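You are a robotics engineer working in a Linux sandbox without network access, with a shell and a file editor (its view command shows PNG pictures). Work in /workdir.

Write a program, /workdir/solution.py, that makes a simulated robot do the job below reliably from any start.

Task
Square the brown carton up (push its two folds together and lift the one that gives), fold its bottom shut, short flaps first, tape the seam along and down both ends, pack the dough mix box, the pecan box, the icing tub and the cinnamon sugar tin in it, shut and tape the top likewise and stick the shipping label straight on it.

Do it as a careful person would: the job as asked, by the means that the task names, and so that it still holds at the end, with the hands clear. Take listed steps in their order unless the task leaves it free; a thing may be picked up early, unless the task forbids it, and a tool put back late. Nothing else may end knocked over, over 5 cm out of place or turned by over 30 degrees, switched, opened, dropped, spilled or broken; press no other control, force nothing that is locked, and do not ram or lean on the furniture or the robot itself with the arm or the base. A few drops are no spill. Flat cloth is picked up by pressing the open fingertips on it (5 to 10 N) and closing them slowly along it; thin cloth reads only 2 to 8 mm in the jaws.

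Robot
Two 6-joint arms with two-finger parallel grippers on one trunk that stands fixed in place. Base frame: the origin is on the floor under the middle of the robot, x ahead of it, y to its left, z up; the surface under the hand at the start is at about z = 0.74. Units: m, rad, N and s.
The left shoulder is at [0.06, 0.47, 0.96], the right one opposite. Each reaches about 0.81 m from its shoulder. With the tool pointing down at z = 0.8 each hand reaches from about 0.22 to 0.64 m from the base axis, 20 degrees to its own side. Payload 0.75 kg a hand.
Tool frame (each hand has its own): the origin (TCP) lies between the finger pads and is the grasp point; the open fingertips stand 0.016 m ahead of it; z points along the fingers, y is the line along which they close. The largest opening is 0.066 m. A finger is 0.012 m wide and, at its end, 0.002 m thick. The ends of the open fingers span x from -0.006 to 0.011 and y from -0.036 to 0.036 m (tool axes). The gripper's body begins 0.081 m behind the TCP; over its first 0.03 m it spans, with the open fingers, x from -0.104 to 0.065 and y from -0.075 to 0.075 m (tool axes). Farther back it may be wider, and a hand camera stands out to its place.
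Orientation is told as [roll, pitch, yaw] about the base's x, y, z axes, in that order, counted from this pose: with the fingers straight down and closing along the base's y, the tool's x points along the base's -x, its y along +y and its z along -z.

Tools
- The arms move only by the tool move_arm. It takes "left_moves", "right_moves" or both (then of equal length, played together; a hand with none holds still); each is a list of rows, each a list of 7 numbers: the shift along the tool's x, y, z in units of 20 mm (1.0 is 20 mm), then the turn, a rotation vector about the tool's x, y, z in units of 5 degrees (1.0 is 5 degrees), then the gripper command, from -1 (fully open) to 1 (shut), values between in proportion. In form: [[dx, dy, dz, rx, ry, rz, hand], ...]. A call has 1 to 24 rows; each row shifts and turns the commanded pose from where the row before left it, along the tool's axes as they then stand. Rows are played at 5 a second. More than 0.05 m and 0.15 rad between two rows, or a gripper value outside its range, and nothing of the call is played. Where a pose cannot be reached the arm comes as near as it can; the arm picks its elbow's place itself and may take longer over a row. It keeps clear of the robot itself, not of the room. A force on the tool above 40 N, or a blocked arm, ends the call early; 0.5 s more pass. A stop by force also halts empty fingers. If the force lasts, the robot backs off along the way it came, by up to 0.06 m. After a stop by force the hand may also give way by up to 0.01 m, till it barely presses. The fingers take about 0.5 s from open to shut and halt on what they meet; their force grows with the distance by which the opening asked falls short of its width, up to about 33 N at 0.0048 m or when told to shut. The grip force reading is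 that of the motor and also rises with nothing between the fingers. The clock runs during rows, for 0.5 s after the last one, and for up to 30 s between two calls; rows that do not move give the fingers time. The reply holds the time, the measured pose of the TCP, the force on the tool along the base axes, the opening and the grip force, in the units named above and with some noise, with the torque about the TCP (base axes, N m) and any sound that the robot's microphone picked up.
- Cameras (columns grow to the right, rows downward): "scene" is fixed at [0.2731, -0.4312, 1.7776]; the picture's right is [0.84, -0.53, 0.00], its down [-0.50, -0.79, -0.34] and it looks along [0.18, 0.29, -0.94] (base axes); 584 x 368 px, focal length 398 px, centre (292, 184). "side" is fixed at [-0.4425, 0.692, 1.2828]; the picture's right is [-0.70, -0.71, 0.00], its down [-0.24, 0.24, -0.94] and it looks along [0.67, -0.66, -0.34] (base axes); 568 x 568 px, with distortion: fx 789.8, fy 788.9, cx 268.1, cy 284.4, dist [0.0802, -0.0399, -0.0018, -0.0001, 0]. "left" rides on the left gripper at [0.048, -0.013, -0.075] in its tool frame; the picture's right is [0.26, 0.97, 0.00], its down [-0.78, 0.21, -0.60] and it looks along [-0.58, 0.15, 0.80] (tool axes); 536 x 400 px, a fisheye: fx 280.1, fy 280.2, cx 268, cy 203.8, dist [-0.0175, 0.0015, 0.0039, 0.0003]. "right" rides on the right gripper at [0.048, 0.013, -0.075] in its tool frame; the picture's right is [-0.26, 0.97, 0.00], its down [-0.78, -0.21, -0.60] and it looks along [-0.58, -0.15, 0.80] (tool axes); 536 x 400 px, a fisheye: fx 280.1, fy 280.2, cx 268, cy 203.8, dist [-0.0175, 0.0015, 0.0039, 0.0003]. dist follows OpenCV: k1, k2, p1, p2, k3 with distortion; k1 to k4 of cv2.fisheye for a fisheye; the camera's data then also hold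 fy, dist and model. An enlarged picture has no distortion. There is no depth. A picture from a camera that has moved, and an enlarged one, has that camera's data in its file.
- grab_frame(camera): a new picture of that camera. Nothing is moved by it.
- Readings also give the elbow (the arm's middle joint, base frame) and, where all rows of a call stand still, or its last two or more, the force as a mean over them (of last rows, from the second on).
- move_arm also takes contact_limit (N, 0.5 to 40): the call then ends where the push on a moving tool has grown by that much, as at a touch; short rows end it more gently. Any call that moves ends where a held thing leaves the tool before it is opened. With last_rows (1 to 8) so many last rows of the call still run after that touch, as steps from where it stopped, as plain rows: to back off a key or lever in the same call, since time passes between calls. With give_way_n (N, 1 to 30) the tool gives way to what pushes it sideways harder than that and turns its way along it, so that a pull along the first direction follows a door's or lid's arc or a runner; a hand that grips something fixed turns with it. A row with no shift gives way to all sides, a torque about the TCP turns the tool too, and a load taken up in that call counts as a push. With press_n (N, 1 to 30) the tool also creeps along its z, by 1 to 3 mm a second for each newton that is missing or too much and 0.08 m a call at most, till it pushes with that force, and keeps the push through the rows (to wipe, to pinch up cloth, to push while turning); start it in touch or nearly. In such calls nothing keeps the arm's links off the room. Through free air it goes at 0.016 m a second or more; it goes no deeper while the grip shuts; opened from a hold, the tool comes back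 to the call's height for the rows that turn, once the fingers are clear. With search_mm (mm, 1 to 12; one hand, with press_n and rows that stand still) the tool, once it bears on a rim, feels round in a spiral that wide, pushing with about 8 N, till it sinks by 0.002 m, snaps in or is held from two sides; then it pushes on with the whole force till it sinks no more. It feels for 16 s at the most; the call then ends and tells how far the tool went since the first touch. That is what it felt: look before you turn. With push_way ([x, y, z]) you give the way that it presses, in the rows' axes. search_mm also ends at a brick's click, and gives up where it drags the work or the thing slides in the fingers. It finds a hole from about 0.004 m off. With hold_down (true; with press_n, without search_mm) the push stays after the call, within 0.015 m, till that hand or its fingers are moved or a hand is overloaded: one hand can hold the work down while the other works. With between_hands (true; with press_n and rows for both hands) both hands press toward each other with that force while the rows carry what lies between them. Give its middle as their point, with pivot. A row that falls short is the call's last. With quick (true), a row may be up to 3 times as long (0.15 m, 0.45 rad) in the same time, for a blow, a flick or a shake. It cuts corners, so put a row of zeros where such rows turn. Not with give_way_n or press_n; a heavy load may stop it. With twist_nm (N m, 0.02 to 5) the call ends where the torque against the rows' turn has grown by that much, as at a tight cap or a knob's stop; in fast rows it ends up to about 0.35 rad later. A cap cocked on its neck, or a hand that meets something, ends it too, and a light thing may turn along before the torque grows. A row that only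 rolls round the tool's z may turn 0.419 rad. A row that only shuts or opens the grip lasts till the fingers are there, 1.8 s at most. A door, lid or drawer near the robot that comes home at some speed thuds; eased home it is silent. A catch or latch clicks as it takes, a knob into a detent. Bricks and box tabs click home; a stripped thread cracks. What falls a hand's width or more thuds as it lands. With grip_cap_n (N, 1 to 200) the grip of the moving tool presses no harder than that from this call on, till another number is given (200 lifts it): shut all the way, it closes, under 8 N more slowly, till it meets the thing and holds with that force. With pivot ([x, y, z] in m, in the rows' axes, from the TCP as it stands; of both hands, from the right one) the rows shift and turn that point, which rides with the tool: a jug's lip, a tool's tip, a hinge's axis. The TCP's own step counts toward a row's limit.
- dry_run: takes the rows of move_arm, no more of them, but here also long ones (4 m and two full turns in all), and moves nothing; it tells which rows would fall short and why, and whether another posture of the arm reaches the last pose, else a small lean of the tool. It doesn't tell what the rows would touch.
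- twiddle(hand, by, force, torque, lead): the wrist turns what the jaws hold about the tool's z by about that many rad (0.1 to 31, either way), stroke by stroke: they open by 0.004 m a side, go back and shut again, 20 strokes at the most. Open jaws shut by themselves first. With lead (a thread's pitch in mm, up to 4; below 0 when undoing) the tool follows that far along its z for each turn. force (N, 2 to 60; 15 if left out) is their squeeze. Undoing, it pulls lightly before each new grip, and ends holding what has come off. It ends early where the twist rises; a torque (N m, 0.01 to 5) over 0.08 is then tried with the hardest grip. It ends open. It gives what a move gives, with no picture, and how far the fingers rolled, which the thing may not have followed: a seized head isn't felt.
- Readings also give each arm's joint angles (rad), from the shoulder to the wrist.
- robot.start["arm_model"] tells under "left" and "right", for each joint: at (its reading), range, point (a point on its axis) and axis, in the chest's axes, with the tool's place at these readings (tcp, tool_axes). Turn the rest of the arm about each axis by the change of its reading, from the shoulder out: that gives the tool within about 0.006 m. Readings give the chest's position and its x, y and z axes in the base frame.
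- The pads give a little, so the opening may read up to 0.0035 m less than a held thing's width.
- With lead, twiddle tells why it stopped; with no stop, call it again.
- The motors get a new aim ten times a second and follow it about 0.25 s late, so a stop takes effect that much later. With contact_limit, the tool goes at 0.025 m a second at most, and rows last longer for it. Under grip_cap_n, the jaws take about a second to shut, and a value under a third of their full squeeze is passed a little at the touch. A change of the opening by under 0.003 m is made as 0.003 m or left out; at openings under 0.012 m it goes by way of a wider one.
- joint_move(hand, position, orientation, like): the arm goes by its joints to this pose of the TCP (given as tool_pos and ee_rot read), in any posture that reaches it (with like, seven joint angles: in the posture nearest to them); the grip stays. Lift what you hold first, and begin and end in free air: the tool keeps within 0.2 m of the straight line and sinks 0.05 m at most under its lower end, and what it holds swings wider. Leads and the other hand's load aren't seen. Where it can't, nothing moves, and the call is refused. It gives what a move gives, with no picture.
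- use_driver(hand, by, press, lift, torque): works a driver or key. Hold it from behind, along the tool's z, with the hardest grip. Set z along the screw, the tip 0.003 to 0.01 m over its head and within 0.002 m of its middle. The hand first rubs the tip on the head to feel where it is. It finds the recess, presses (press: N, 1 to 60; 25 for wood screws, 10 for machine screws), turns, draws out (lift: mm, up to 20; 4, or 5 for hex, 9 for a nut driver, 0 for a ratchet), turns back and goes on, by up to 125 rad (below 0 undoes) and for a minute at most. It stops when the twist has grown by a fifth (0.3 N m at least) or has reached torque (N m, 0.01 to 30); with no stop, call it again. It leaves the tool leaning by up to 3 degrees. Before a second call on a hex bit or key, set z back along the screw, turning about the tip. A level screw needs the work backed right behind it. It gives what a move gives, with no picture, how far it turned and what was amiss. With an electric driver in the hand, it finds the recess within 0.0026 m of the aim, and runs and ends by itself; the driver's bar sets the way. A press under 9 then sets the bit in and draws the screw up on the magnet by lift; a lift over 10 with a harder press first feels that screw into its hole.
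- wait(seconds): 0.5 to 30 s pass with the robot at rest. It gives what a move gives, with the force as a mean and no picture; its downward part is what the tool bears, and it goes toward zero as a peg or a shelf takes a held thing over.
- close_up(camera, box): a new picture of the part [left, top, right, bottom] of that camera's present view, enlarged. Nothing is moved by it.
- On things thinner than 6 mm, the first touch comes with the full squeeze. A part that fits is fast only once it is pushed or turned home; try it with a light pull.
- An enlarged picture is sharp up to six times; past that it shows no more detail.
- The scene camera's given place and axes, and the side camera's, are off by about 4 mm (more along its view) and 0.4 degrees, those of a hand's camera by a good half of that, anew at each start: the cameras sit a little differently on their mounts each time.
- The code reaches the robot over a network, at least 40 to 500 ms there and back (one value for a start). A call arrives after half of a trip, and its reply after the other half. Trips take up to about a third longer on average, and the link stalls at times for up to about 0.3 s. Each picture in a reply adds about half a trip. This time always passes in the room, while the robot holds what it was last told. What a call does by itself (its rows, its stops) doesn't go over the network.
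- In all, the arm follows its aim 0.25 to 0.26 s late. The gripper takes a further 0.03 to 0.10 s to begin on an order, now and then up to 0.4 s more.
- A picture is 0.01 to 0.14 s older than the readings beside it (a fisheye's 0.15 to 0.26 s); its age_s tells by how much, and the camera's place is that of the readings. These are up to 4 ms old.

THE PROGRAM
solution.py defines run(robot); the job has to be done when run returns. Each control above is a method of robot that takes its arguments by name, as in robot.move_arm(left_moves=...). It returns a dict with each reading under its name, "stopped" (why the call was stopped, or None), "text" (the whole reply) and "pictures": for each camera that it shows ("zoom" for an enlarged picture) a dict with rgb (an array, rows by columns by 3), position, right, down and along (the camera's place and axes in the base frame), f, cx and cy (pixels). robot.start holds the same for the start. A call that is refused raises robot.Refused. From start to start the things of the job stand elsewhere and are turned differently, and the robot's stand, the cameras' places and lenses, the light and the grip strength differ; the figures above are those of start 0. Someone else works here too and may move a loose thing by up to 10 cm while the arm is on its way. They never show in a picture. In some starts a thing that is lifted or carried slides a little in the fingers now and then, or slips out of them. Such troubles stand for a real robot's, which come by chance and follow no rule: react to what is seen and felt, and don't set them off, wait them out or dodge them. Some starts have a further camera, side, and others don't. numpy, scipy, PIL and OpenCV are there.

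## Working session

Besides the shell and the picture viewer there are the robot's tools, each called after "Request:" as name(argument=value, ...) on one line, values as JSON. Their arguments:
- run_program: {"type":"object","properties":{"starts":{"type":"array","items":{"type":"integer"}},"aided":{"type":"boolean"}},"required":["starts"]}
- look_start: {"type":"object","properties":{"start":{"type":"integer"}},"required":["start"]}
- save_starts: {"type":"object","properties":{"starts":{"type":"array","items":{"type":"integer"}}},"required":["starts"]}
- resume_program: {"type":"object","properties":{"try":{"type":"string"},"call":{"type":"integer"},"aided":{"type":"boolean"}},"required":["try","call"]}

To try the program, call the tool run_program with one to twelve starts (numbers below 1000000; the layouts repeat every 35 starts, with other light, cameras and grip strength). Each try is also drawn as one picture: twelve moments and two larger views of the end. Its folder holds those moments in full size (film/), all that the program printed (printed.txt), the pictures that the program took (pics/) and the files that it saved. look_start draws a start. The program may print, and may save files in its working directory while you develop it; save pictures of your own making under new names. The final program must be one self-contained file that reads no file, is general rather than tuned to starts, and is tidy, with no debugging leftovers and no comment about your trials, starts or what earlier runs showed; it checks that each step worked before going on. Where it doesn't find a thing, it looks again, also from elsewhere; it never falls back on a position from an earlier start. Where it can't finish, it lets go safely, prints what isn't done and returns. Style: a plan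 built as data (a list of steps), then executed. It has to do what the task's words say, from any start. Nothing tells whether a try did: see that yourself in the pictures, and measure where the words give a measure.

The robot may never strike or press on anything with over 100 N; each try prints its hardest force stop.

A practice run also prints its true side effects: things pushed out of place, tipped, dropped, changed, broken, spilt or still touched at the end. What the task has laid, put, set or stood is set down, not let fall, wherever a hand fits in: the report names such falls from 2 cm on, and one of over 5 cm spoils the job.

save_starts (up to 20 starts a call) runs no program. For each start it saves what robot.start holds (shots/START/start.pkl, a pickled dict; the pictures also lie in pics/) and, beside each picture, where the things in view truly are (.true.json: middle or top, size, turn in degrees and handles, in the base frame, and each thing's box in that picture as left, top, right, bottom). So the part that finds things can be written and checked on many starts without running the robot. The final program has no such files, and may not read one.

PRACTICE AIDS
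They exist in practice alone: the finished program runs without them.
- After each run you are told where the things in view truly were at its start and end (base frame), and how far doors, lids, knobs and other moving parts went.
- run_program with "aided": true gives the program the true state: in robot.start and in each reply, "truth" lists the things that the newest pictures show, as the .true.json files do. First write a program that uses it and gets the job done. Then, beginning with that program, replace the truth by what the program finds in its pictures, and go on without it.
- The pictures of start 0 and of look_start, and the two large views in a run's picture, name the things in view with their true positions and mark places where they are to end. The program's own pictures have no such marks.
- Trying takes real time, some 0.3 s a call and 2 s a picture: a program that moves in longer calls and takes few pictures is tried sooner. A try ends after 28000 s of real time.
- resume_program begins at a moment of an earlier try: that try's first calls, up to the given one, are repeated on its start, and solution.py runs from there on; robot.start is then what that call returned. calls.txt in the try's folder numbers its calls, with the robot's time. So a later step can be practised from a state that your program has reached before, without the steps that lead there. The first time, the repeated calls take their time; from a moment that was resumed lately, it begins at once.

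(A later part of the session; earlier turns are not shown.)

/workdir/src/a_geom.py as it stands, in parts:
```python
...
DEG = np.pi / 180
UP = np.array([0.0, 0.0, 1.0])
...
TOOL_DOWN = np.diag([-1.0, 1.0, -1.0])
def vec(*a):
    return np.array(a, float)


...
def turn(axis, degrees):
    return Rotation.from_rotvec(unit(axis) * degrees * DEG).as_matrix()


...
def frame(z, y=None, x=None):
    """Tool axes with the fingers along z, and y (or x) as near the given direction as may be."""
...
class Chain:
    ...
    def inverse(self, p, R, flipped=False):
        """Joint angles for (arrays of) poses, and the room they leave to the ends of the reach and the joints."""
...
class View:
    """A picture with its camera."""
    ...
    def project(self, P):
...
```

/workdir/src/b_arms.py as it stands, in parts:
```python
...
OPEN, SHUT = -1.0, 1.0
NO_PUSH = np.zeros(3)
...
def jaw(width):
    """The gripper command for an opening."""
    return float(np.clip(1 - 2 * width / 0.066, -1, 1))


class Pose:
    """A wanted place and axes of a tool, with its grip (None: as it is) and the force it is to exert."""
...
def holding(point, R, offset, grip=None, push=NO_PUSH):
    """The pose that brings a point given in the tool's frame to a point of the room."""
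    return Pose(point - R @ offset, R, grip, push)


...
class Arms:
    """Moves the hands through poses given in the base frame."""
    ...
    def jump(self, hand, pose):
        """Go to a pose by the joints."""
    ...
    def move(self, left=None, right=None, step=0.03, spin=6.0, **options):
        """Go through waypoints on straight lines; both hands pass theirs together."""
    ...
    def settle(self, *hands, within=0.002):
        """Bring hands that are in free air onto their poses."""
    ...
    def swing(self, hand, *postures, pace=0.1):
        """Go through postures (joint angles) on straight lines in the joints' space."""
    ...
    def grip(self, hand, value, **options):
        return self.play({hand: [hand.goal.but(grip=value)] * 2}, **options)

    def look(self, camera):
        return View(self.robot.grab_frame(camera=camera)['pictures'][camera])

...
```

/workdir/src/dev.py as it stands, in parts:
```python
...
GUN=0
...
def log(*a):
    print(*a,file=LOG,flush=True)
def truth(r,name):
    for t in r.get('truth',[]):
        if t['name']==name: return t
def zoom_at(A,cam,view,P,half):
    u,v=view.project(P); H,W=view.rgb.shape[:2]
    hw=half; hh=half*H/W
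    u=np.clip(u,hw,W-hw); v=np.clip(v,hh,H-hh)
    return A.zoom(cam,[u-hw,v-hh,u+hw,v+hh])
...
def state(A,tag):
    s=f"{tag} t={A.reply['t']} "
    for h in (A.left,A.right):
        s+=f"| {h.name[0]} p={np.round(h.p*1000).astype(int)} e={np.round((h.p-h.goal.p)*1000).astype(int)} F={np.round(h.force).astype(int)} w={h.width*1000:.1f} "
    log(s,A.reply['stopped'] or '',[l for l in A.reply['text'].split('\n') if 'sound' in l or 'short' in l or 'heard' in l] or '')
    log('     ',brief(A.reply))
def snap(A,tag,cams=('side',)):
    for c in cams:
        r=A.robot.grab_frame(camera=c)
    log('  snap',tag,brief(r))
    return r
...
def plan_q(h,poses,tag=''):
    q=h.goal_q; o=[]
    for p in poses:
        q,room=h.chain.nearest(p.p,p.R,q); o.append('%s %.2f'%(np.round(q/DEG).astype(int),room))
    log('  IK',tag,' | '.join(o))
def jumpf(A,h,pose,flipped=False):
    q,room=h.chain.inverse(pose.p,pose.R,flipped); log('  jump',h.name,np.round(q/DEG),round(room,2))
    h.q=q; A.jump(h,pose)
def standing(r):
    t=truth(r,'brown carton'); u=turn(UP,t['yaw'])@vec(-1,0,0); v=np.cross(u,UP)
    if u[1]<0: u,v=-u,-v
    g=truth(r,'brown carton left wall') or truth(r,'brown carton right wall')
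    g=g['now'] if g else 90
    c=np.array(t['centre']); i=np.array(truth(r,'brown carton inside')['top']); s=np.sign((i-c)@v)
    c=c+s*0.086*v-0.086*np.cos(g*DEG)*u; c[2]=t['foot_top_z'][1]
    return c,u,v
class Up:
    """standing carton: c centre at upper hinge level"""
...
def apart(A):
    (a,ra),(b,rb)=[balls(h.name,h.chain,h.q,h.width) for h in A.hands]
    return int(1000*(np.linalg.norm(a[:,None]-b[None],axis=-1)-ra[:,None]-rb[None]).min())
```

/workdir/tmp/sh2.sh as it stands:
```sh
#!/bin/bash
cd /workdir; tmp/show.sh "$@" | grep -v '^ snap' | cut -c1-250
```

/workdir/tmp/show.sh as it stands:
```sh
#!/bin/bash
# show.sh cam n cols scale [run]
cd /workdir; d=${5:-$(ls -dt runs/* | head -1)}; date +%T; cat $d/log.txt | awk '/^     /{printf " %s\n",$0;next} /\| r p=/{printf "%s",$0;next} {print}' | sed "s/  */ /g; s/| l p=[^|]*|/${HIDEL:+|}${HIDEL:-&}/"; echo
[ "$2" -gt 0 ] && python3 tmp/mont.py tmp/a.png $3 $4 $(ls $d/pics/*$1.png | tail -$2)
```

```bash
cd /workdir && tmp/sh2.sh zoom 15 5 0.5
```

```text
14:52:04
shut apart199 t=150.0 | l p=[ 340 95 1096] e=[-3 3 -1] F=[10 -7 0] w=65.9 | r p=[ 394 -175 926] e=[ 0 0 -2] F=[ 4 4 -2] w=0.0 BOX[0.302, -0.18, 0.881] yaw-85.0 tilt90 fbf=27.7 lbf=85 lw=89.8 rbf=84.4 rw=89.8
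right out apart228 t=153.6 | l p=[ 340 95 1097] e=[-4 3 -1] F=[ 9 -6 0] w=65.9 | r p=[ 420 -192 1053] e=[-1 0 0] F=[-15 -9 -7] w=0.0 BOX[0.302, -0.18, 0.881] yaw-85.0 tilt90 fbf=27.7 lbf=85 lw=89.8 rbf=84.4 rw=89.8
 jump right [-2. 18. 84. 51. 88. 76.] 0.66
around apart341 t=161.3 | l p=[ 339 96 1097] e=[-4 4 -1] F=[ 7 -4 0] w=65.9 | r p=[ 483 -251 981] e=[ 1 1 -1] F=[3 0 4] w=40.0 BOX[0.302, -0.18, 0.881] yaw-85.0 tilt90 fbf=27.7 lbf=85 lw=89.8 rbf=84.4 rw=89.8
pinch apart346 t=162.7 | l p=[ 339 96 1097] e=[-5 4 -1] F=[ 5 -4 0] w=65.9 | r p=[ 483 -250 980] e=[ 1 2 -2] F=[0 0 4] w=2.4 BOX[0.298, -0.183, 0.881] yaw-84.0 tilt90 fbf=27.2 lbf=84.9 lw=89.8 rbf=84.3 rw=89.8
bend 20 apart343 t=164.8 | l p=[ 339 96 1097] e=[-5 4 0] F=[ 5 -3 -1] w=65.9 | r p=[ 468 -253 982] e=[1 1 3] F=[12 2 2] w=2.7 BOX[0.291, -0.185, 0.881] yaw-84.0 tilt89 Kbf=17.7 fbf=26.8 lbf=84.9 lw=89.7 rbf=84.1 rw=89.7
bend 45 apart345 t=167.6 | l p=[ 339 96 1097] e=[-5 4 0] F=[ 4 -3 -1] w=65.9 | r p=[ 454 -257 974] e=[ 3 -2 5] F=[11 1 2] w=3.0 BOX[0.285, -0.187, 0.881] yaw-84.0 tilt89 Kbf=41.3 fbf=25.3 lbf=85.9 lw=89.4 rbf=87.1 rw=89.4
bend 75 apart354 t=170.4 | l p=[ 338 96 1098] e=[-5 4 0] F=[ 4 -3 0] w=65.9 | r p=[ 449 -266 965] e=[ 10 -10 16] F=[ 6 -6 26] w=5.1 BOX[0.278, -0.197, 0.893] yaw-79.0 tilt90 Kbf=65.4 fbf=25.3 lbf=88.4 lw=90.1 rbf=99.2 rw=90.1
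right out apart405 t=176.5 | l p=[ 338 96 1097] e=[-5 4 0] F=[ 3 -2 -1] w=65.9 | r p=[ 420 -336 1018] e=[0 0 0] F=[11 0 -2] w=30.5 BOX[0.276, -0.197, 0.881] yaw-79.0 tilt90 Kbf=31.4 fbf=25.3 lbf=84.9 lw=89.6 rbf=85.8 rw=89.6
 jump right [ 19. 28. 63. 51. 96. -71.] 0.52
 jump left [ 75. 41. 39. -13. 49. -8.] 0.27
beside apart130 t=184.9 | l p=[ 282 -186 1001] e=[ 0 2 -11] F=[ 3 -9 -2] w=0.0 | r p=[ 440 -176 1011] e=[ 0 -1 -2] F=[17 5 1] w=0.0 BOX[0.276, -0.197, 0.881] yaw-79.0 tilt90 Kbf=31.4 fbf=25.3 lbf=84.9 lw=89.6 rbf=85.8 rw=89.6
to 45 apart98 t=186.6 | l p=[ 296 -186 996] e=[-15 -5 0] F=[-2 -1 5] w=0.0 | r p=[ 414 -183 1000] e=[ 3 -2 4] F=[15 4 3] w=0.0 BOX[0.269, -0.201, 0.881] yaw-78.0 tilt90 Kbf=47.6 fbf=41.4 lbf=86.9 lw=89.7 rbf=87.3 rw=89.7
to 65 apart74 t=188.2 | l p=[ 306 -186 983] e=[-19 -8 3] F=[-3 -1 7] w=0.0 | r p=[ 401 -186 987] e=[ 5 -2 8] F=[12 4 5] w=0.0 BOX[0.269, -0.201, 0.881] yaw-78.0 tilt90 Kbf=66.7 fbf=55.6 lbf=88.3 lw=89.7 rbf=88.5 rw=89.7
to 80 apart55 t=189.8 | l p=[ 313 -184 971] e=[-18 -8 7] F=[-6 7 7] w=0.0 | r p=[ 391 -185 972] e=[2 0 8] F=[9 2 5] w=0.0 BOX[0.273, -0.2, 0.881] yaw-78.0 tilt90 Kbf=84 Ktf=3.1 fbf=66.4 lbf=89.4 lw=89.7 rbf=89.4 rw=89.7
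to 90 apart39 t=191.4 | l p=[ 328 -179 958] e=[-6 -3 5] F=[-9 14 3] w=0.0 | r p=[ 389 -184 965] e=[ 2 2 11] F=[10 2 8] w=0.0 BOX[0.273, -0.2, 0.881] yaw-78.0 tilt90 Kbf=90 Ktf=3.1 fbf=81.9 lbf=89.7 lw=89.7 rbf=89.7 rw=89.7
to 97 apart38 t=192.9 | l p=[ 330 -180 954] e=[-5 -3 8] F=[-7 12 4] w=0.0 | r p=[ 391 -182 964] e=[ 4 4 18] F=[ 8 1 14] w=0.0 BOX[0.273, -0.2, 0.881] yaw-78.0 tilt90 Kbf=90.3 Ktf=3.1 fbf=86 lbf=90 lw=89.7 rbf=90 rw=89.7
back apart101 t=206.3 | l p=[ 299 -184 1000] e=[-2 0 -4] F=[ 0 -2 -6] w=0.0 | r p=[ 419 -181 1002] e=[-1 -1 -2] F=[-12 -3 -2] w=0.0 BOX[0.272, -0.201, 0.881] yaw-78.0 tilt90 Kbf=52.4 fbf=49.8 lbf=87.5 lw=89.7 rbf=87.6 rw=89.7
off apart220 t=207.8 | l p=[ 283 -87 1054] e=[ 1 -2 0] F=[ 4 -14 2] w=0.0 | r p=[ 438 -279 1054] e=[-1 -1 0] F=[ 0 0 -6] w=0.0 BOX[0.272, -0.201, 0.881] yaw-78.0 tilt90 Kbf=52.4 fbf=49.8 lbf=87.5 lw=89.7 rbf=87.6 rw=89.7
```

View /workdir/tmp/a.png

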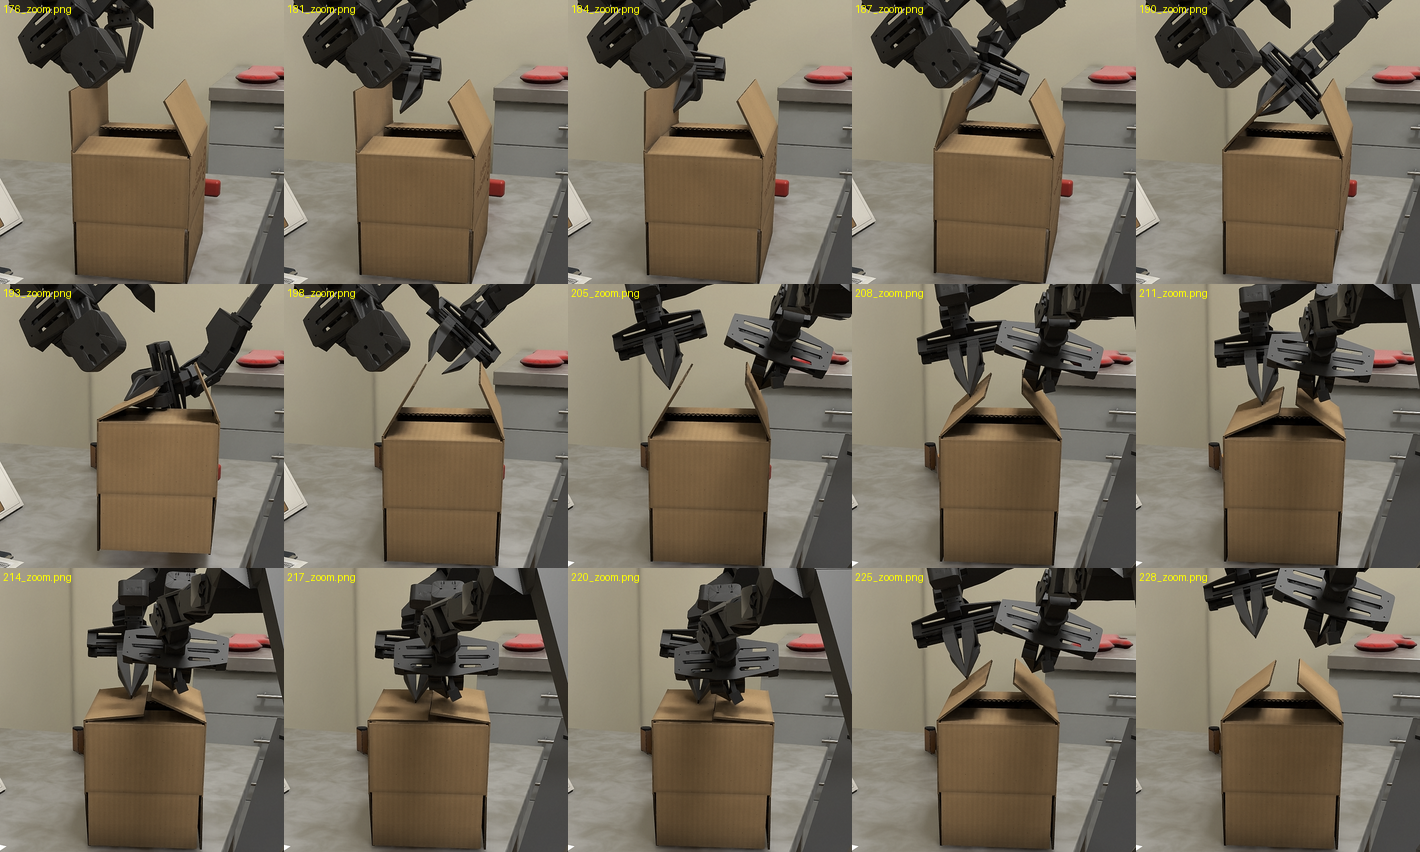

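```bash
cd /workdir; ls src; grep -l -i gun src/exp*.py; tail -3 runs/040_start24/calls.txt; ls runs
```

```text
a_geom.py
b_arms.py
c_room.py
dev.py
exp1.py
exp10.py
exp11.py
exp12.py
exp13.py
exp14.py
exp15.py
exp16.py
exp17.py
exp18.py
exp19.py
exp2.py
exp20.py
exp21.py
exp3.py
exp4.py
exp5.py
exp6.py
exp7.py
exp8.py
exp9.py
src/exp1.py
src/exp2.py
src/exp5.py
198 207.8 s move_arm
199 207.9 s grab_frame
200 208.0 s close_up
003_start4
004_start6
005_start14
006_start14
007_start11
008_start4
009_start4
010_start4
011_start24
012_start24
013_start24
014_start24
015_start24
016_start24
017_start24
018_start24
019_start24
020_start24
021_start24
022_start24
023_start16
023_start24
024_start24
025_start24
026_start24
027_start24
028_start24
029_start24
030_start24
031_start24
032_start24
033_start24
034_start24
035_start24
036_start24
037_start24
038_start24
039_start24
040_start24
```

```bash
cd /workdir && cat src/exp2.py; echo ------; cat src/exp5.py; ls tmp; cat shots/24/*scene*.true.json | head -c 1500; ls shots/24 shots/24/pics
```

```text
def run(robot):
    A=Arms(robot); R=A.right
    A.move(left=(vec(0.3,0.5,1.0),TOOL_DOWN),right=(vec(0.3,-0.3,1.05),TOOL_DOWN))
    r=robot.grab_frame(camera='scene'); v=View(r['pictures']['scene'])
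    zoom_at(A,'scene',v,vec(0.5,-0.62,0.77),110)
    zoom_at(A,'scene',v,vec(0.62,-0.64,0.77),45)
    A.move(right=(vec(0.35,-0.6,0.98),TOOL_DOWN))
    r=robot.grab_frame(camera='right')
    g=truth(r,'red tape gun'); print(g)
    c=np.array(g['centre']); Rg=turn(UP,g['yaw'])
    camR=np.column_stack([[-0.26,0.97,0],[-0.78,-0.21,-0.6],[-0.58,-0.15,0.8]]); camp=vec(0.048,0.013,-0.075)
    # camera over the roller
    for off,h in [(vec(0.14,-0.04,0),0.16),(vec(0.12,0.0,0),0.16),(vec(0.0,0,0),0.25),(vec(-0.06,0,0),0.18)]:
        Rt=turn((0,1,0),15)@TOOL_DOWN
        P=c+Rg@off
        A.move(right=(P+UP*h-Rt@camp,Rt))
        A.move(right=(R.aim_p,Rt))
        v=A.look('right')
        zoom_at(A,'right',v,P,60 if h<0.2 else 200)
        print(R.p,R.aim_p)
------
def run(robot):
    A=Arms(robot); L,R=A.left,A.right
    A.move(left=(vec(0.3,0.5,1.0),TOOL_DOWN))
    A.swing(R,R.chain.inverse(vec(0.38,-0.48,0.95),TOOL_DOWN)[0])
    r=robot.grab_frame(camera='right'); g=truth(r,'red tape gun')
    c=np.array(g['centre']); G=turn(UP,g['yaw']); th=15
    T=frame(-np.cos(th*DEG)*G[:,2]+np.sin(th*DEG)*G[:,0],x=-G[:,0])
    p=c+G@vec(-0.040,-0.017,0.0)
    roller=c+G@vec(0.142,-0.051,0)
    A.move(right=(p-T[:,2]*0.08,T,jaw(0.045)))
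    A.move(right=(p,T),step=0.01)
    A.move(right=(R.aim_p+p-R.p,T),step=0.01); state(A,'at')
    A.grip(R,SHUT);A.grip(R,SHUT); state(A,'shut')
    hp=G.T@(R.p-roller); hR=G.T@R.R
    A.move(right=(p+UP*0.25,T),step=0.01); state(A,'lifted')
    A.take(robot.wait(seconds=3)); state(A,'waited')
    def hang(P,psi,phi):
        zg=-turn(UP,psi)@vec(1,0,0); G=frame(zg,x=turn(zg,-phi)@(-UP))
        return P+G@hp,G@hR
    P0=vec(0.435,-0.25,0.754+0.012)
    q=R.chain.inverse(*hang(P0+UP*0.1,0,-40))[0]; log(q/DEG)
    A.swing(R,q); state(A,'hang')
    v=View(robot.start['pictures']['side'])
    for k,phi in enumerate((-55,-35,-10,15,30)):
        P=P0+vec(0.0,0.03*k,0)
        A.move(right=hang(P+UP*0.04,0,phi)); state(A,'above%d'%phi)
        A.move(right=hang(P+UP*-0.012,0,phi),step=0.008); state(A,'down')
        zoom_at(A,'side',v,P+UP*0.03,90)
        A.move(right=hang(P+UP*-0.012+vec(0,0.05,0),0,phi),step=0.008); state(A,'drag')
        A.move(right=hang(P+UP*0.04+vec(0,0.05,0),0,phi),step=0.008); state(A,'up')
        zoom_at(A,'side',v,P+UP*0.03+vec(0,0.03,0),90)
a.png
dump.py
fr.py
gunpos.py
k.py
lay.png
lay.py
m0.png
m1.png
mont.py
sh2.sh
show.sh
t1.py
t2.py
util.py
shots/24:
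pics
start.pkl

shots/24/pics:
000_left.json
000_left.png
000_left.true.json
000_right.json
000_right.png
000_right.true.json
000_scene.json
000_scene.png
000_scene.true.json
000_side.json
000_side.png
000_side.true.jsoncat: 'shots/24/*scene*.true.json': No such file or directory
```

```bash
cd /workdir && for d in runs/003* runs/004* runs/005* runs/006* runs/007* runs/008* runs/009* runs/010*; do echo $d $(ls $d/pics | grep png | tr '\n' ' '); done; cat tmp/util.py tmp/mont.py
```

```text
runs/003_start4 000_left.png 000_right.png 000_scene.png 000_side.png 002_scene.png 003_zoom.png 004_zoom.png 005_zoom.png 006_zoom.png 007_zoom.png 008_zoom.png 009_zoom.png 010_zoom.png 011_side.png 012_zoom.png
runs/004_start6 000_left.png 000_right.png 000_scene.png 000_side.png 005_right.png 009_right.png 014_right.png 019_right.png 023_right.png 028_right.png 032_right.png 037_right.png 042_right.png 046_right.png 051_right.png
runs/005_start14 000_left.png 000_right.png 000_scene.png 000_side.png 002_scene.png 003_right.png
runs/006_start14 000_left.png 000_right.png 000_scene.png 000_side.png 002_scene.png 003_zoom.png 004_zoom.png 006_right.png 010_right.png 011_zoom.png 014_right.png 015_zoom.png 019_right.png 020_zoom.png 024_right.png 025_zoom.png
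runs/007_start11 000_left.png 000_right.png 000_scene.png 000_side.png 004_side.png 005_left.png 006_right.png 007_scene.png 009_side.png 010_left.png 011_right.png 013_side.png 014_left.png 015_right.png 017_side.png 020_side.png 022_side.png 024_side.png 027_side.png 029_side.png 031_side.png 034_side.png 037_side.png 038_scene.png
runs/008_start4 000_left.png 000_right.png 000_scene.png 000_side.png 006_zoom.png 007_zoom.png 008_right.png 013_zoom.png 014_zoom.png 015_right.png 020_zoom.png 021_zoom.png 022_right.png
runs/009_start4 000_left.png 000_right.png 000_scene.png 000_side.png 004_right.png 009_right.png 010_side.png 015_right.png 016_side.png 023_right.png 024_side.png 027_right.png 028_side.png 030_right.png 031_side.png 034_right.png 035_side.png 037_right.png 038_side.png 040_right.png 042_side.png 044_right.png 045_side.png 048_right.png 049_side.png 051_right.png 052_side.png
runs/010_start4 000_left.png 000_right.png 000_scene.png 000_side.png 004_right.png 021_zoom.png 024_zoom.png 028_zoom.png 032_zoom.png 036_zoom.png 039_zoom.png 043_zoom.png 047_zoom.png 051_zoom.png 054_zoom.png
import sys,json,glob,os
exec(open('/workdir/src/a_geom.py').read())
from PIL import Image
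np.set_printoptions(precision=4, suppress=True, linewidth=200)
def load(f):
    d=json.load(open(f.replace('.png','.json'))); d['rgb']=np.array(Image.open(f).convert('RGB')); return View(d)
def rect(v,c,yaw,z,xr,yr,res,grid=0.02):
    xs=np.arange(xr[0],xr[1],res); ys=np.arange(yr[1],yr[0],-res)
    X,Y=np.meshgrid(xs,ys); P=np.stack([X,Y,0*X],-1)@turn(UP,yaw).T+vec(c[0],c[1],z)
    uv=v.project(P).astype(np.float32)
    im=cv2.remap(v.rgb,uv[...,0],uv[...,1],cv2.INTER_CUBIC)
    if grid:
        o=im.copy()
        for g in np.arange(-1,1,grid):
            i=int(round((g-xr[0])/res)); j=int(round((yr[1]-g)/res))
            if 0<=i<im.shape[1]: o[:,i]=(0,255,255); cv2.putText(o,'%d'%round(g*1000),(i+2,12),0,0.4,(255,255,0))
            if 0<=j<im.shape[0]: o[j]=(0,255,255); cv2.putText(o,'%d'%round(g*1000),(2,j-2),0,0.4,(255,255,0))
        im=cv2.addWeighted(im,0.4,o,0.6,0)
    return im
def last(): return sorted(glob.glob('/workdir/runs/*'))[-1]
import sys
from PIL import Image, ImageDraw
def mont(files,out,cols=3,scale=1.0,label=True):
    ims=[Image.open(f).convert('RGB') for f in files]
    W=int(max(i.size[0] for i in ims)*scale);H=int(max(i.size[1] for i in ims)*scale)
    rows=(len(ims)+cols-1)//cols
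    im=Image.new('RGB',(W*cols,H*rows))
    for k,i in enumerate(ims):
        j=i.resize((int(i.size[0]*scale),int(i.size[1]*scale)),Image.LANCZOS)
        if label: ImageDraw.Draw(j).text((3,3),files[k].split('/')[-1],fill=(255,255,0))
        im.paste(j,((k%cols)*W,(k//cols)*H))
    im.save(out)
if __name__=='__main__':
    mont(sys.argv[4:],sys.argv[1],int(sys.argv[2]),float(sys.argv[3]))
```

```bash
cd /workdir && python3 tmp/mont.py tmp/a.png 3 0.9 runs/006_start14/pics/0{11,15,20,25}_zoom.png runs/010_start4/pics/0{28,36}_zoom.png; python3 tmp/mont.py tmp/m0.png 3 0.8 runs/003_start4/pics/00{3,4,5,6,7,8}_zoom.png
```

```text
(no output)
```

View /workdir/tmp/a.png

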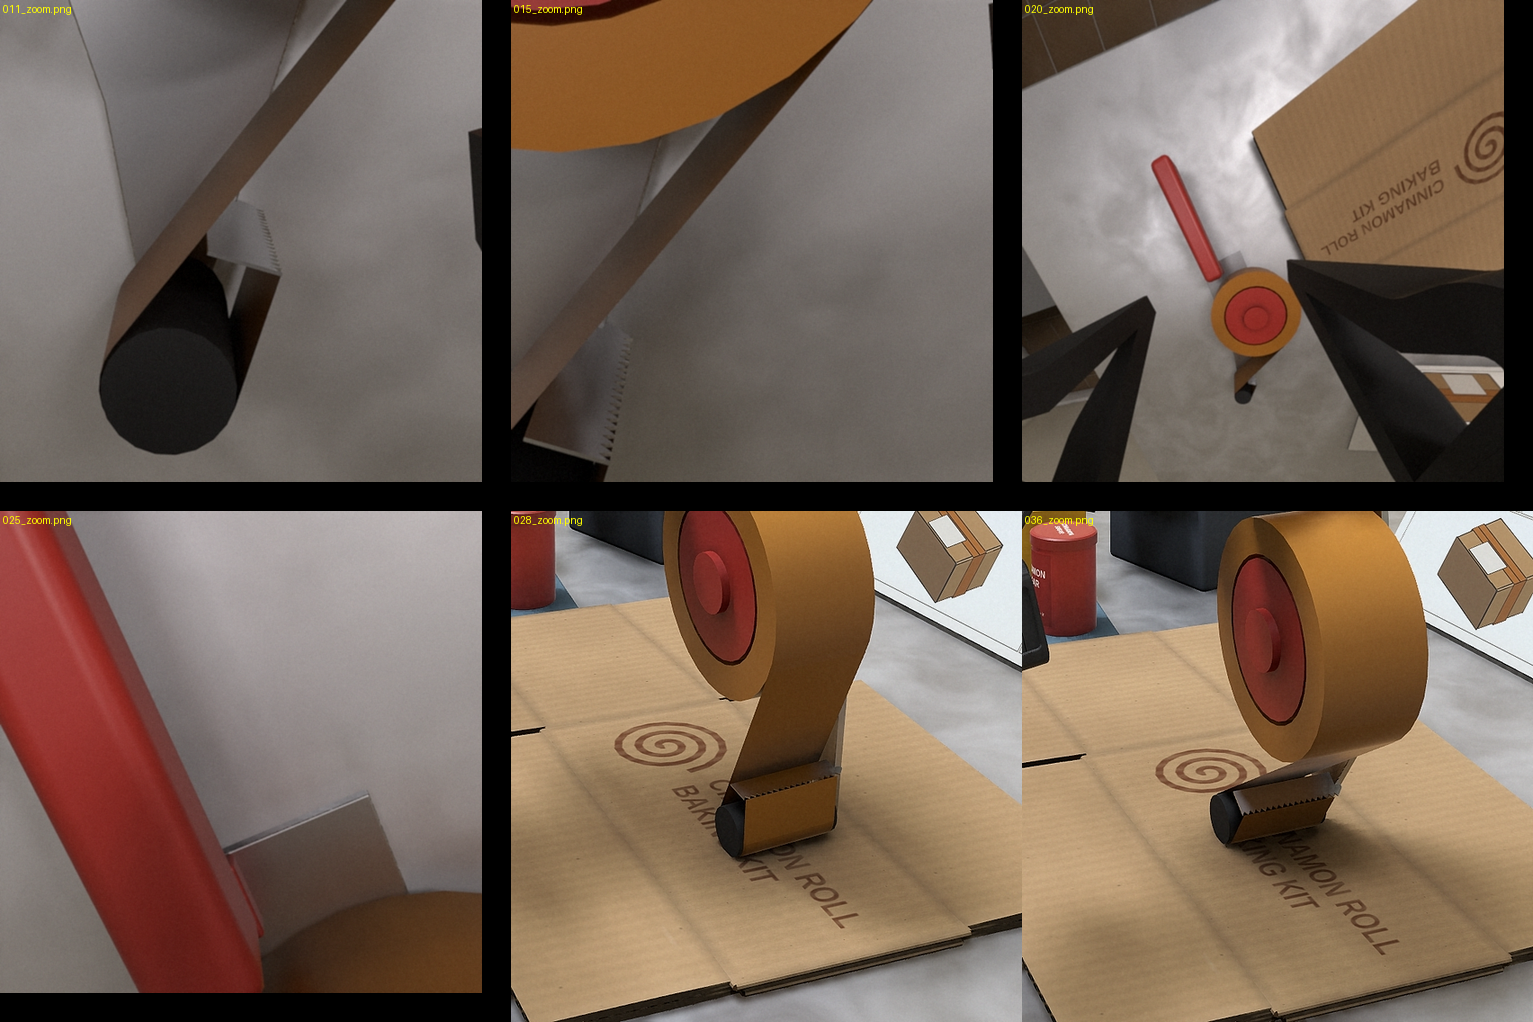

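View /workdir/tmp/m0.png

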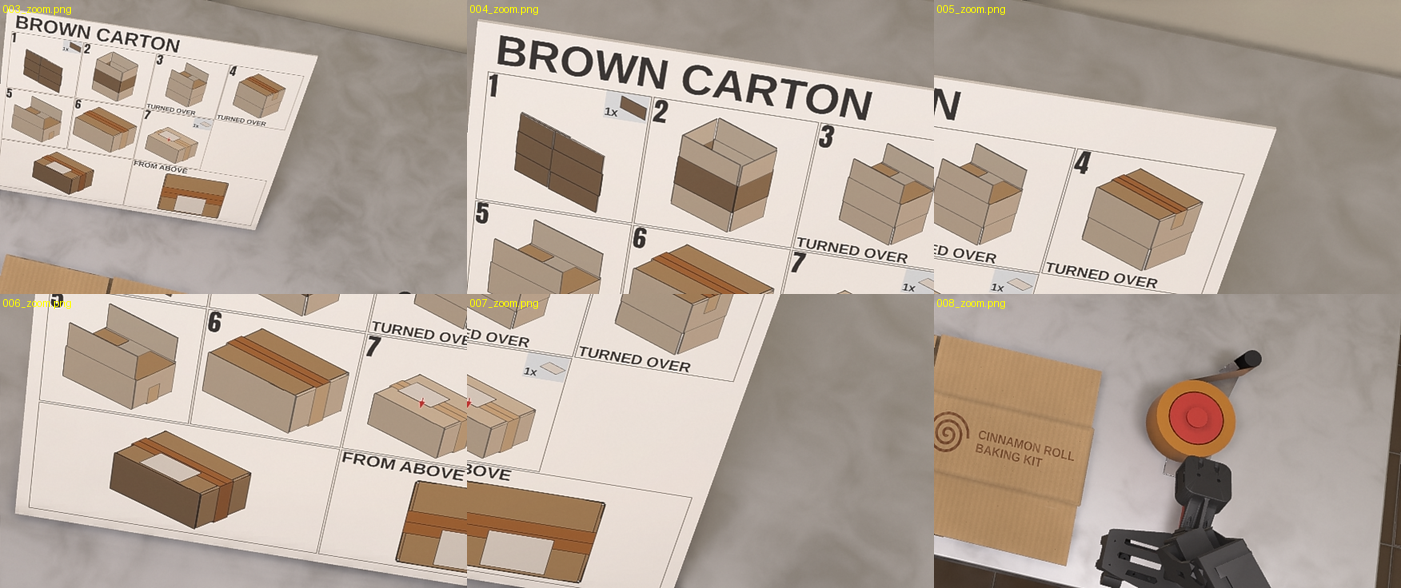

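```bash
cd /workdir && cat > src/exp22.py <<'E'
def run(robot):
    global GUN; GUN=1
    A=Arms(robot); L,R=A.left,A.right
    A.jump(L,L.goal); A.jump(R,R.goal)
    r=snap(A,'',('scene','side')); S=View(r['pictures']['side'])
    c,u,v=standing(r); B=Up(c,u,v)
    def see(t,P=None,half=140):
        P=c if P is None else P
        r=A.reply; a=robot.grab_frame(camera='scene')['truth']; b=robot.close_up(camera='side',box=list(np.r_[S.project(P)-half,S.project(P)+half]))['truth']
        A.reply=dict(r,truth=list({x['name']:x for x in a+b}.values())); state(A,t+' apart%d'%apart(A)); return A.reply
    jumpf(A,R,Pose(vec(0.38,-0.52,0.97),TOOL_DOWN)); A.grip(R,OPEN)
    r=robot.grab_frame(camera='right'); g=truth(r,'red tape gun'); log(g)
    gc=np.array(g['centre']); G=turn(UP,g['yaw']); th=15
    T=frame(-np.cos(th*DEG)*G[:,2]+np.sin(th*DEG)*G[:,0],x=-G[:,0])
    p=gc+G@vec(-0.040,-0.017,0.0); roller=gc+G@vec(0.142,-0.051,0)
    A.move(right=Pose(p-T[:,2]*0.08,T,jaw(0.045)))
    A.move(right=Pose(p,T),step=0.01); A.settle(R); state(A,'at')
    A.grip(R,SHUT);A.grip(R,SHUT); state(A,'shut')
    hp=G.T@(R.p-roller); hR=G.T@R.R; log('hp',hp,hR)
    A.move(right=Pose(p+UP*0.25,T),step=0.01); state(A,'lifted')
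    def hang(P,phi):
        zg=-v; G=frame(zg,x=turn(zg,-phi)@(-UP))
        return Pose(P+G@hp,G@hR,SHUT)
    log('uv',u,v)
    P0=c-(0.124+0.012)*u-0.055*UP
    q=R.chain.inverse(hang(P0-0.06*u+0.05*UP,10).p,hang(P0,10).R)[0]; log(q/DEG)
    A.swing(R,q); see('hang')
    def hold(a,h,T=50):
        z=-UP*np.cos(T*DEG)-u*np.sin(T*DEG)
        return holding(c+a*u+h*UP,frame(z,x=u),vec(0.002,0,0.016),OPEN)
    A.grip(L,OPEN); jumpf(A,L,hold(0.04,0.09)); A.move(left=hold(0.04,0.06)); A.settle(L); see('above')
    for h in (0.03,0.01,0.0,-0.006):
        A.move(left=hold(0.04,h),step=0.008); see('press %g'%h)
    plan_q(R,[hang(P0,10),hang(c+0.012*UP,-20),hang(c+0.136*u,-55),hang(c+0.136*u-0.05*UP,-55)])
E
cat > tmp/b.sh <<'E'
#!/bin/bash
cd /workdir; cat src/a_geom.py src/b_arms.py src/c_room.py src/dev.py src/exp$1.py > solution.py; python3 -m py_compile solution.py
E
chmod +x tmp/b.sh; tmp/b.sh 22
```

```text
(no output)
```

Request:
resume_program(try="040_start24", call=200, aided=true)

```text
start 24: the program ran to its end; ended at 244 s after 36 calls; force stops 0; side effects: kit carton back bottom is still touched; kit carton front bottom is still touched; tape gun is still touched; picture: runs/041_start24/film.png
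truly, at the start (base frame, m): brown carton middle [0.382, -0.01, 0.742], turned -92.0 degrees; dough mix box middle [0.395, 0.377, 0.779], turned -72.0 degrees; brown carton inside top [0.332, -0.008, 0.828], turned -92.0 degrees; pecan box middle [0.33, 0.262, 0.771], turned -72.0 degrees; icing tub middle [0.302, 0.378, 0.774], turned -75.0 degrees; cinnamon sugar tin middle [0.424, 0.265, 0.78], turned -75.0 degrees; shipping label middle [0.524, 0.175, 0.815], turned -99.0 degrees; brown carton left wall middle [0.383, 0.026, 0.749], turned to 2.0 degrees (shut 90.0, open 0.0); brown carton left bottom flap middle [0.288, 0.029, 0.749], turned to 0.0 degrees (shut 90.0, open 0.0); brown carton front bottom flap middle [0.283, -0.006, 0.742], turned to 0.0 degrees (shut 90.0, open 0.0); packing board middle [0.361, 0.323, 0.742], turned -75.0 degrees; brown carton back wall middle [0.375, -0.179, 0.752], turned to 178.0 degrees (shut 90.0, open 0.0); brown carton back bottom flap middle [0.277, -0.176, 0.752], turned to 0.0 degrees (shut 90.0, open 0.0); brown carton left top flap middle [0.478, 0.022, 0.749], turned to 0.0 degrees (shut 90.0, open 0.0); brown carton front top flap middle [0.481, -0.013, 0.742], turned to 0.0 degrees (shut 90.0, open 0.0); brown carton back top flap middle [0.474, -0.183, 0.752], turned to 0.0 degrees (shut 90.0, open 0.0)
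truly, at the end (base frame, m): brown carton middle [0.272, -0.201, 0.881], turned -78.0 degrees; dough mix box middle [0.395, 0.377, 0.779], turned -72.0 degrees; brown carton inside top [0.357, -0.184, 0.931], turned -78.0 degrees; pecan box middle [0.33, 0.262, 0.771], turned -72.0 degrees; icing tub middle [0.302, 0.378, 0.774], turned -75.0 degrees; cinnamon sugar tin middle [0.424, 0.265, 0.78], turned -75.0 degrees; shipping label middle [0.524, 0.175, 0.815], turned -99.0 degrees; brown carton left bottom flap middle [0.341, -0.107, 0.934], turned to 89.2 degrees (shut 90.0, open 0.0); brown carton back bottom flap middle [0.4, -0.175, 0.945], turned to 79.6 degrees (shut 90.0, open 0.0); red tape gun middle [0.419, -0.449, 1.049], turned 29.0 degrees; brown carton front bottom flap middle [0.313, -0.192, 0.944], turned to 81.0 degrees (shut 90.0, open 0.0); brown carton left wall middle [0.333, -0.064, 0.881], turned to 89.8 degrees (shut 90.0, open 0.0); brown carton back wall middle [0.442, -0.167, 0.881], turned to 90.2 degrees (shut 90.0, open 0.0); brown carton right bottom flap middle [0.373, -0.261, 0.934], turned to 89.2 degrees (shut 90.0, open 0.0); brown carton right wall middle [0.381, -0.303, 0.881], turned to 89.8 degrees (shut 90.0, open 0.0); brown carton left top flap middle [0.333, -0.064, 0.787], turned to 0.0 degrees (shut 90.0, open 0.0)
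truly, parts that move: brown carton left wall turns from 90 (shut) to 0 (open) degrees: 2 at the start, 2 to 90.1 on the way, 89.8 at the end; brown carton left bottom flap turns from 90 (shut) to 0 (open) degrees: 0 at the start, 0 to 100.9 on the way, 89.2 at the end; brown carton front bottom flap turns from 90 (shut) to 0 (open) degrees: 0 at the start, 0 to 86.6 on the way, 81 at the end; brown carton back wall turns from 90 (shut) to 0 (open) degrees: 178 at the start, 89.9 to 178 on the way, 90.2 at the end; brown carton back bottom flap turns from 90 (shut) to 0 (open) degrees: 0 at the start, -1.3 to 90.3 on the way, 79.6 at the end; brown carton left top flap turns from 90 (shut) to 0 (open) degrees: 0 at the start, 0 to 0 on the way, 0 at the end; brown carton front top flap turns from 90 (shut) to 0 (open) degrees: 0 at the start, -1.3 to 1.9 on the way, -0.2 at the end; brown carton back top flap turns from 90 (shut) to 0 (open) degrees: 0 at the start, -0.2 to 3.1 on the way, 1.9 at the end
```

```bash
cd /workdir && tmp/sh2.sh zoom 6 3 0.7; tail -1 $(ls -dt runs/* | head -1)/calls.txt
```

```text
14:56:10
 jump right [ -9. -4. 112. 0. 72. -9.] 0.95
{'name': 'red tape gun', 'centre': [0.468, -0.492, 0.769], 'size': [0.307, 0.125, 0.058], 'yaw': -6.0, 'tilt': 0, 'foot_top_z': [0.74, 0.798], 'handles': [[0.373, -0.5, 0.769]]}
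at t=216.6 | l p=[ 283 -86 1046] e=[ 0 1 -7] F=[0 1 2] w=0.0 | r p=[ 426 -505 769] e=[0 0 0] F=[-7 0 4] w=45.1 BOX[0.272, -0.201, 0.881] yaw-78.0 tilt90 GUN[0.468, -0.492, 0.769] yaw-6.0 tilt0 Kbf=52.4 fbf=49.8 lbf=87.5 lw=89.7 rbf=87.6 rw=89.7
shut t=219.2 | l p=[ 283 -85 1045] e=[ 0 1 -8] F=[0 1 2] w=0.0 | r p=[ 429 -506 770] e=[ 2 -1 1] F=[-2 1 4] w=21.6 BOX[0.272, -0.201, 0.881] yaw-78.0 tilt90 GUN[0.47, -0.485, 0.77] yaw-2.0 tilt1 Kbf=52.4 fbf=49.8 lbf=87.5 lw=89.7 rbf=87.6 rw=89.7
hp [-0.1798 0.0334 0.0007] [[-0.9635 0.0047 0.2677]
 [ 0.0051 1. 0.0006]
 [-0.2677 0.0019 -0.9635]]
lifted t=225.6 | l p=[ 283 -86 1044] e=[ 0 1 -9] F=[-1 4 1] w=0.0 | r p=[ 424 -505 1012] e=[-2 0 -7] F=[ 0 1 -11] w=21.6 BOX[0.272, -0.201, 0.881] yaw-78.0 tilt90 GUN[0.467, -0.491, 0.999] yaw-3.0 tilt17 Kbf=52.4 fbf=49.8 lbf=87.5 lw=89.7 rbf=87.6 rw
uv [-0.2079 0.9781 0. ] [ 0.9781 0.2079 -0. ]
[ -5.9675 -35.1204 141.3477 89.8203 19.9311 95.1546]
hang apart301 t=233.4 | l p=[ 283 -85 1043] e=[ 0 1 -10] F=[-1 3 1] w=0.0 | r p=[ 410 -440 1098] e=[ 1 -2 -6] F=[ 9 -3 0] w=21.6 BOX[0.272, -0.201, 0.881] yaw-78.0 tilt90 GUN[0.42, -0.449, 1.051] yaw29.0 tilt107 Kbf=52.4 fbf=49.8 lbf=87.5 lw=89.7 rbf
 jump left [ 61. 35. 56. 20. 42. -26.] 0.61
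above apart259 t=238.4 | l p=[ 346 -134 1010] e=[0 0 1] F=[ 0 1 -6] w=65.9 | r p=[ 409 -440 1097] e=[ 0 -2 -6] F=[ 6 -4 -1] w=21.6 BOX[0.272, -0.201, 0.881] yaw-78.0 tilt90 GUN[0.42, -0.449, 1.05] yaw29.0 tilt106 Kbf=52.4 fbf=49.8 lbf=87.5 lw=89.7 rb
press 0.03 apart259 t=239.9 | l p=[ 345 -134 986] e=[-1 0 7] F=[ 0 -2 6] w=65.9 | r p=[ 409 -440 1097] e=[ 0 -2 -6] F=[ 5 -2 -1] w=21.6 BOX[0.272, -0.201, 0.881] yaw-78.0 tilt90 GUN[0.42, -0.449, 1.05] yaw29.0 tilt106 Kbf=55.4 fbf=57.5 lbf=87.9 lw=89
press 0.01 apart257 t=241.3 | l p=[ 347 -137 970] e=[ 1 -3 11] F=[ 2 -2 10] w=65.9 | r p=[ 409 -440 1097] e=[-1 -2 -6] F=[ 6 -3 -2] w=21.6 BOX[0.272, -0.201, 0.881] yaw-78.0 tilt90 GUN[0.42, -0.449, 1.049] yaw29.0 tilt106 Kbf=68 fbf=70.2 lbf=88.6 lw=
press 0 apart258 t=242.4 | l p=[ 347 -137 963] e=[ 2 -3 14] F=[ 2 -3 9] w=65.9 | r p=[ 409 -440 1097] e=[-1 -2 -6] F=[ 5 -2 -1] w=21.6 BOX[0.272, -0.201, 0.881] yaw-78.0 tilt90 GUN[0.419, -0.449, 1.049] yaw29.0 tilt106 Kbf=74.8 fbf=76.5 lbf=89 lw=89.
press -0.006 apart259 t=243.6 | l p=[ 347 -136 959] e=[ 2 -3 16] F=[ 1 0 10] w=65.9 | r p=[ 409 -440 1097] e=[-1 -2 -6] F=[ 4 -3 -2] w=21.6 BOX[0.272, -0.201, 0.881] yaw-78.0 tilt90 GUN[0.419, -0.449, 1.049] yaw29.0 tilt106 Kbf=79.5 fbf=80.9 lbf=89.2
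 IK [ 15 -32 150 -177 13 8] -0.03 | [ 72 -7 114 -82 63 -99] 1.11 | [ 85 44 53 -82 85 -139] 0.45 | [ 85 47 58 -82 84 -132] 0.41

236 243.7 s close_up
```

View /workdir/tmp/a.png

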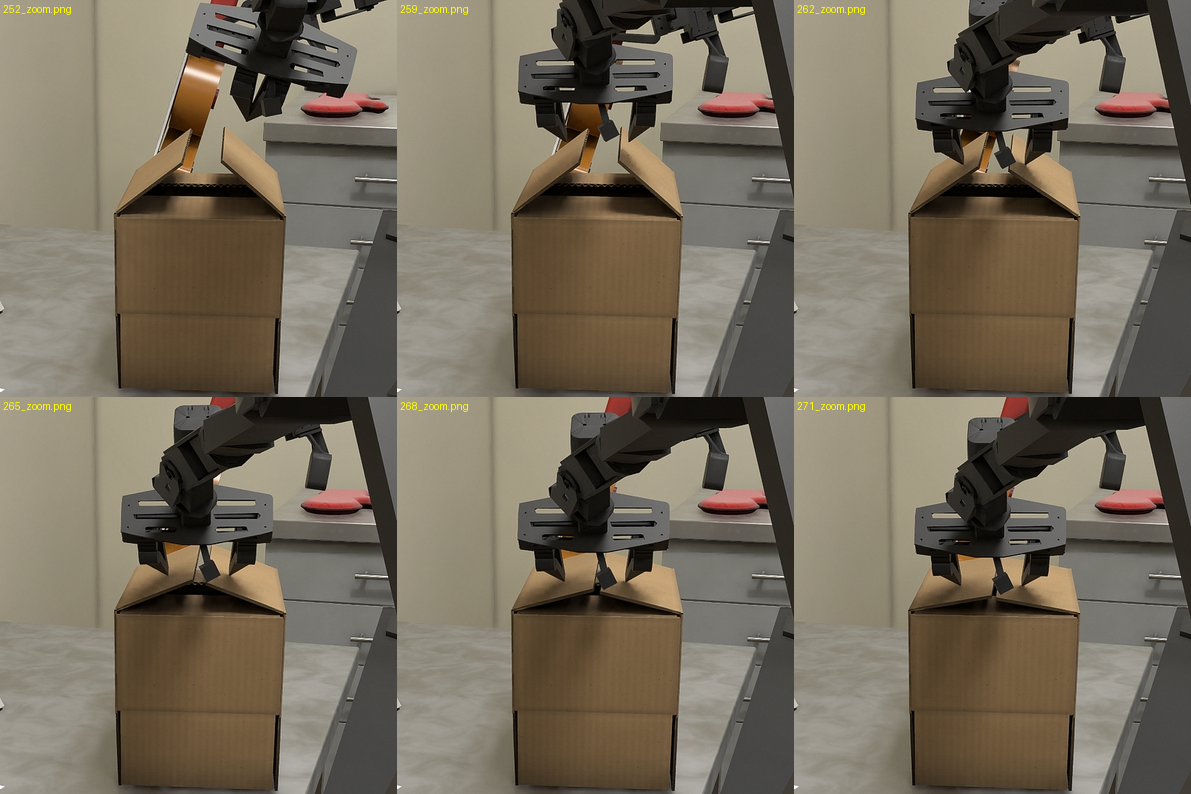

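```bash
cd /workdir && cat > src/exp23.py <<'E'
def run(robot):
    global GUN; GUN=1
    A=Arms(robot); L,R=A.left,A.right
    R.goal.grip=SHUT
    A.jump(R,R.goal)
    r=snap(A,'',('scene','side')); S=View(r['pictures']['side']); T=A.look('scene')
    c,u,v=standing(r); B=Up(c,u,v)
    def see(t,P=None,half=110):
        P=c if P is None else P
        r=A.reply; a=zoom_at(A,'scene',T,P,60); rr=robot.close_up(camera='side',box=list(np.r_[S.project(P)-half,S.project(P)+half])); b=rr['truth']
        A.reply=dict(r,truth=b); state(A,t+' apart%d'%apart(A)); 
        log([x['name'] for x in b if 'carton' not in x['name']], r['text'][:0]); return A.reply
    def hold(a,h,T=50):
        z=-UP*np.cos(T*DEG)-u*np.sin(T*DEG)
        return holding(c+a*u+h*UP,frame(z,x=u),vec(0.002,0,0.016),OPEN)
    A.jump(L,hold(0.04,0.01))
    A.move(left=hold(0.04,-0.024),step=0.008); see('pressed')
    hp=vec(-0.182,0.034,0); th=32
    hR=frame(vec(np.sin(th*DEG),0,-np.cos(th*DEG)),x=vec(-1,0,0))
    def hang(P,phi,push=NO_PUSH):
        zg=-v; G=frame(zg,x=turn(zg,-phi)@(-UP))
        return Pose(P+G@hp,G@hR,SHUT,push)
    P0=c-(0.124+0.012)*u-0.055*UP
    plan_q(R,[hang(P0-0.03*u,5),hang(P0,5),hang(c+0.012*UP,-20),hang(c+0.136*u,-55),hang(c+0.136*u-0.05*UP,-55)])
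    A.move(right=hang(P0-0.04*u,5)); A.settle(R); see('before',P0)
    A.move(right=hang(P0,5),step=0.008); see('touch',P0)
    A.move(right=hang(P0,5,5*u),step=0.008); see('push',P0)
    A.move(right=hang(P0+0.03*UP,5,5*u),step=0.008); see('up',P0)
    A.move(right=hang(P0+0.055*UP,0,5*u),step=0.008); see('up',P0)
    K=c-0.124*u+0.002*UP
    A.move(right=[hang(K+0.012*n,-10,-5*n) for n in [-u*np.cos(a*DEG)+UP*np.sin(a*DEG) for a in (30,60,90)]],step=0.008); see('corner',P0)
    A.move(right=hang(K+0.012*UP+0.05*u,-10,-8*UP),step=0.008); see('along',K)
    A.move(right=hang(K+0.012*UP+0.09*u,-10,-8*UP),step=0.008); see('along',K)
    log(A.reply['text'])
E
tmp/b.sh 23
```

```text
(no output)
```

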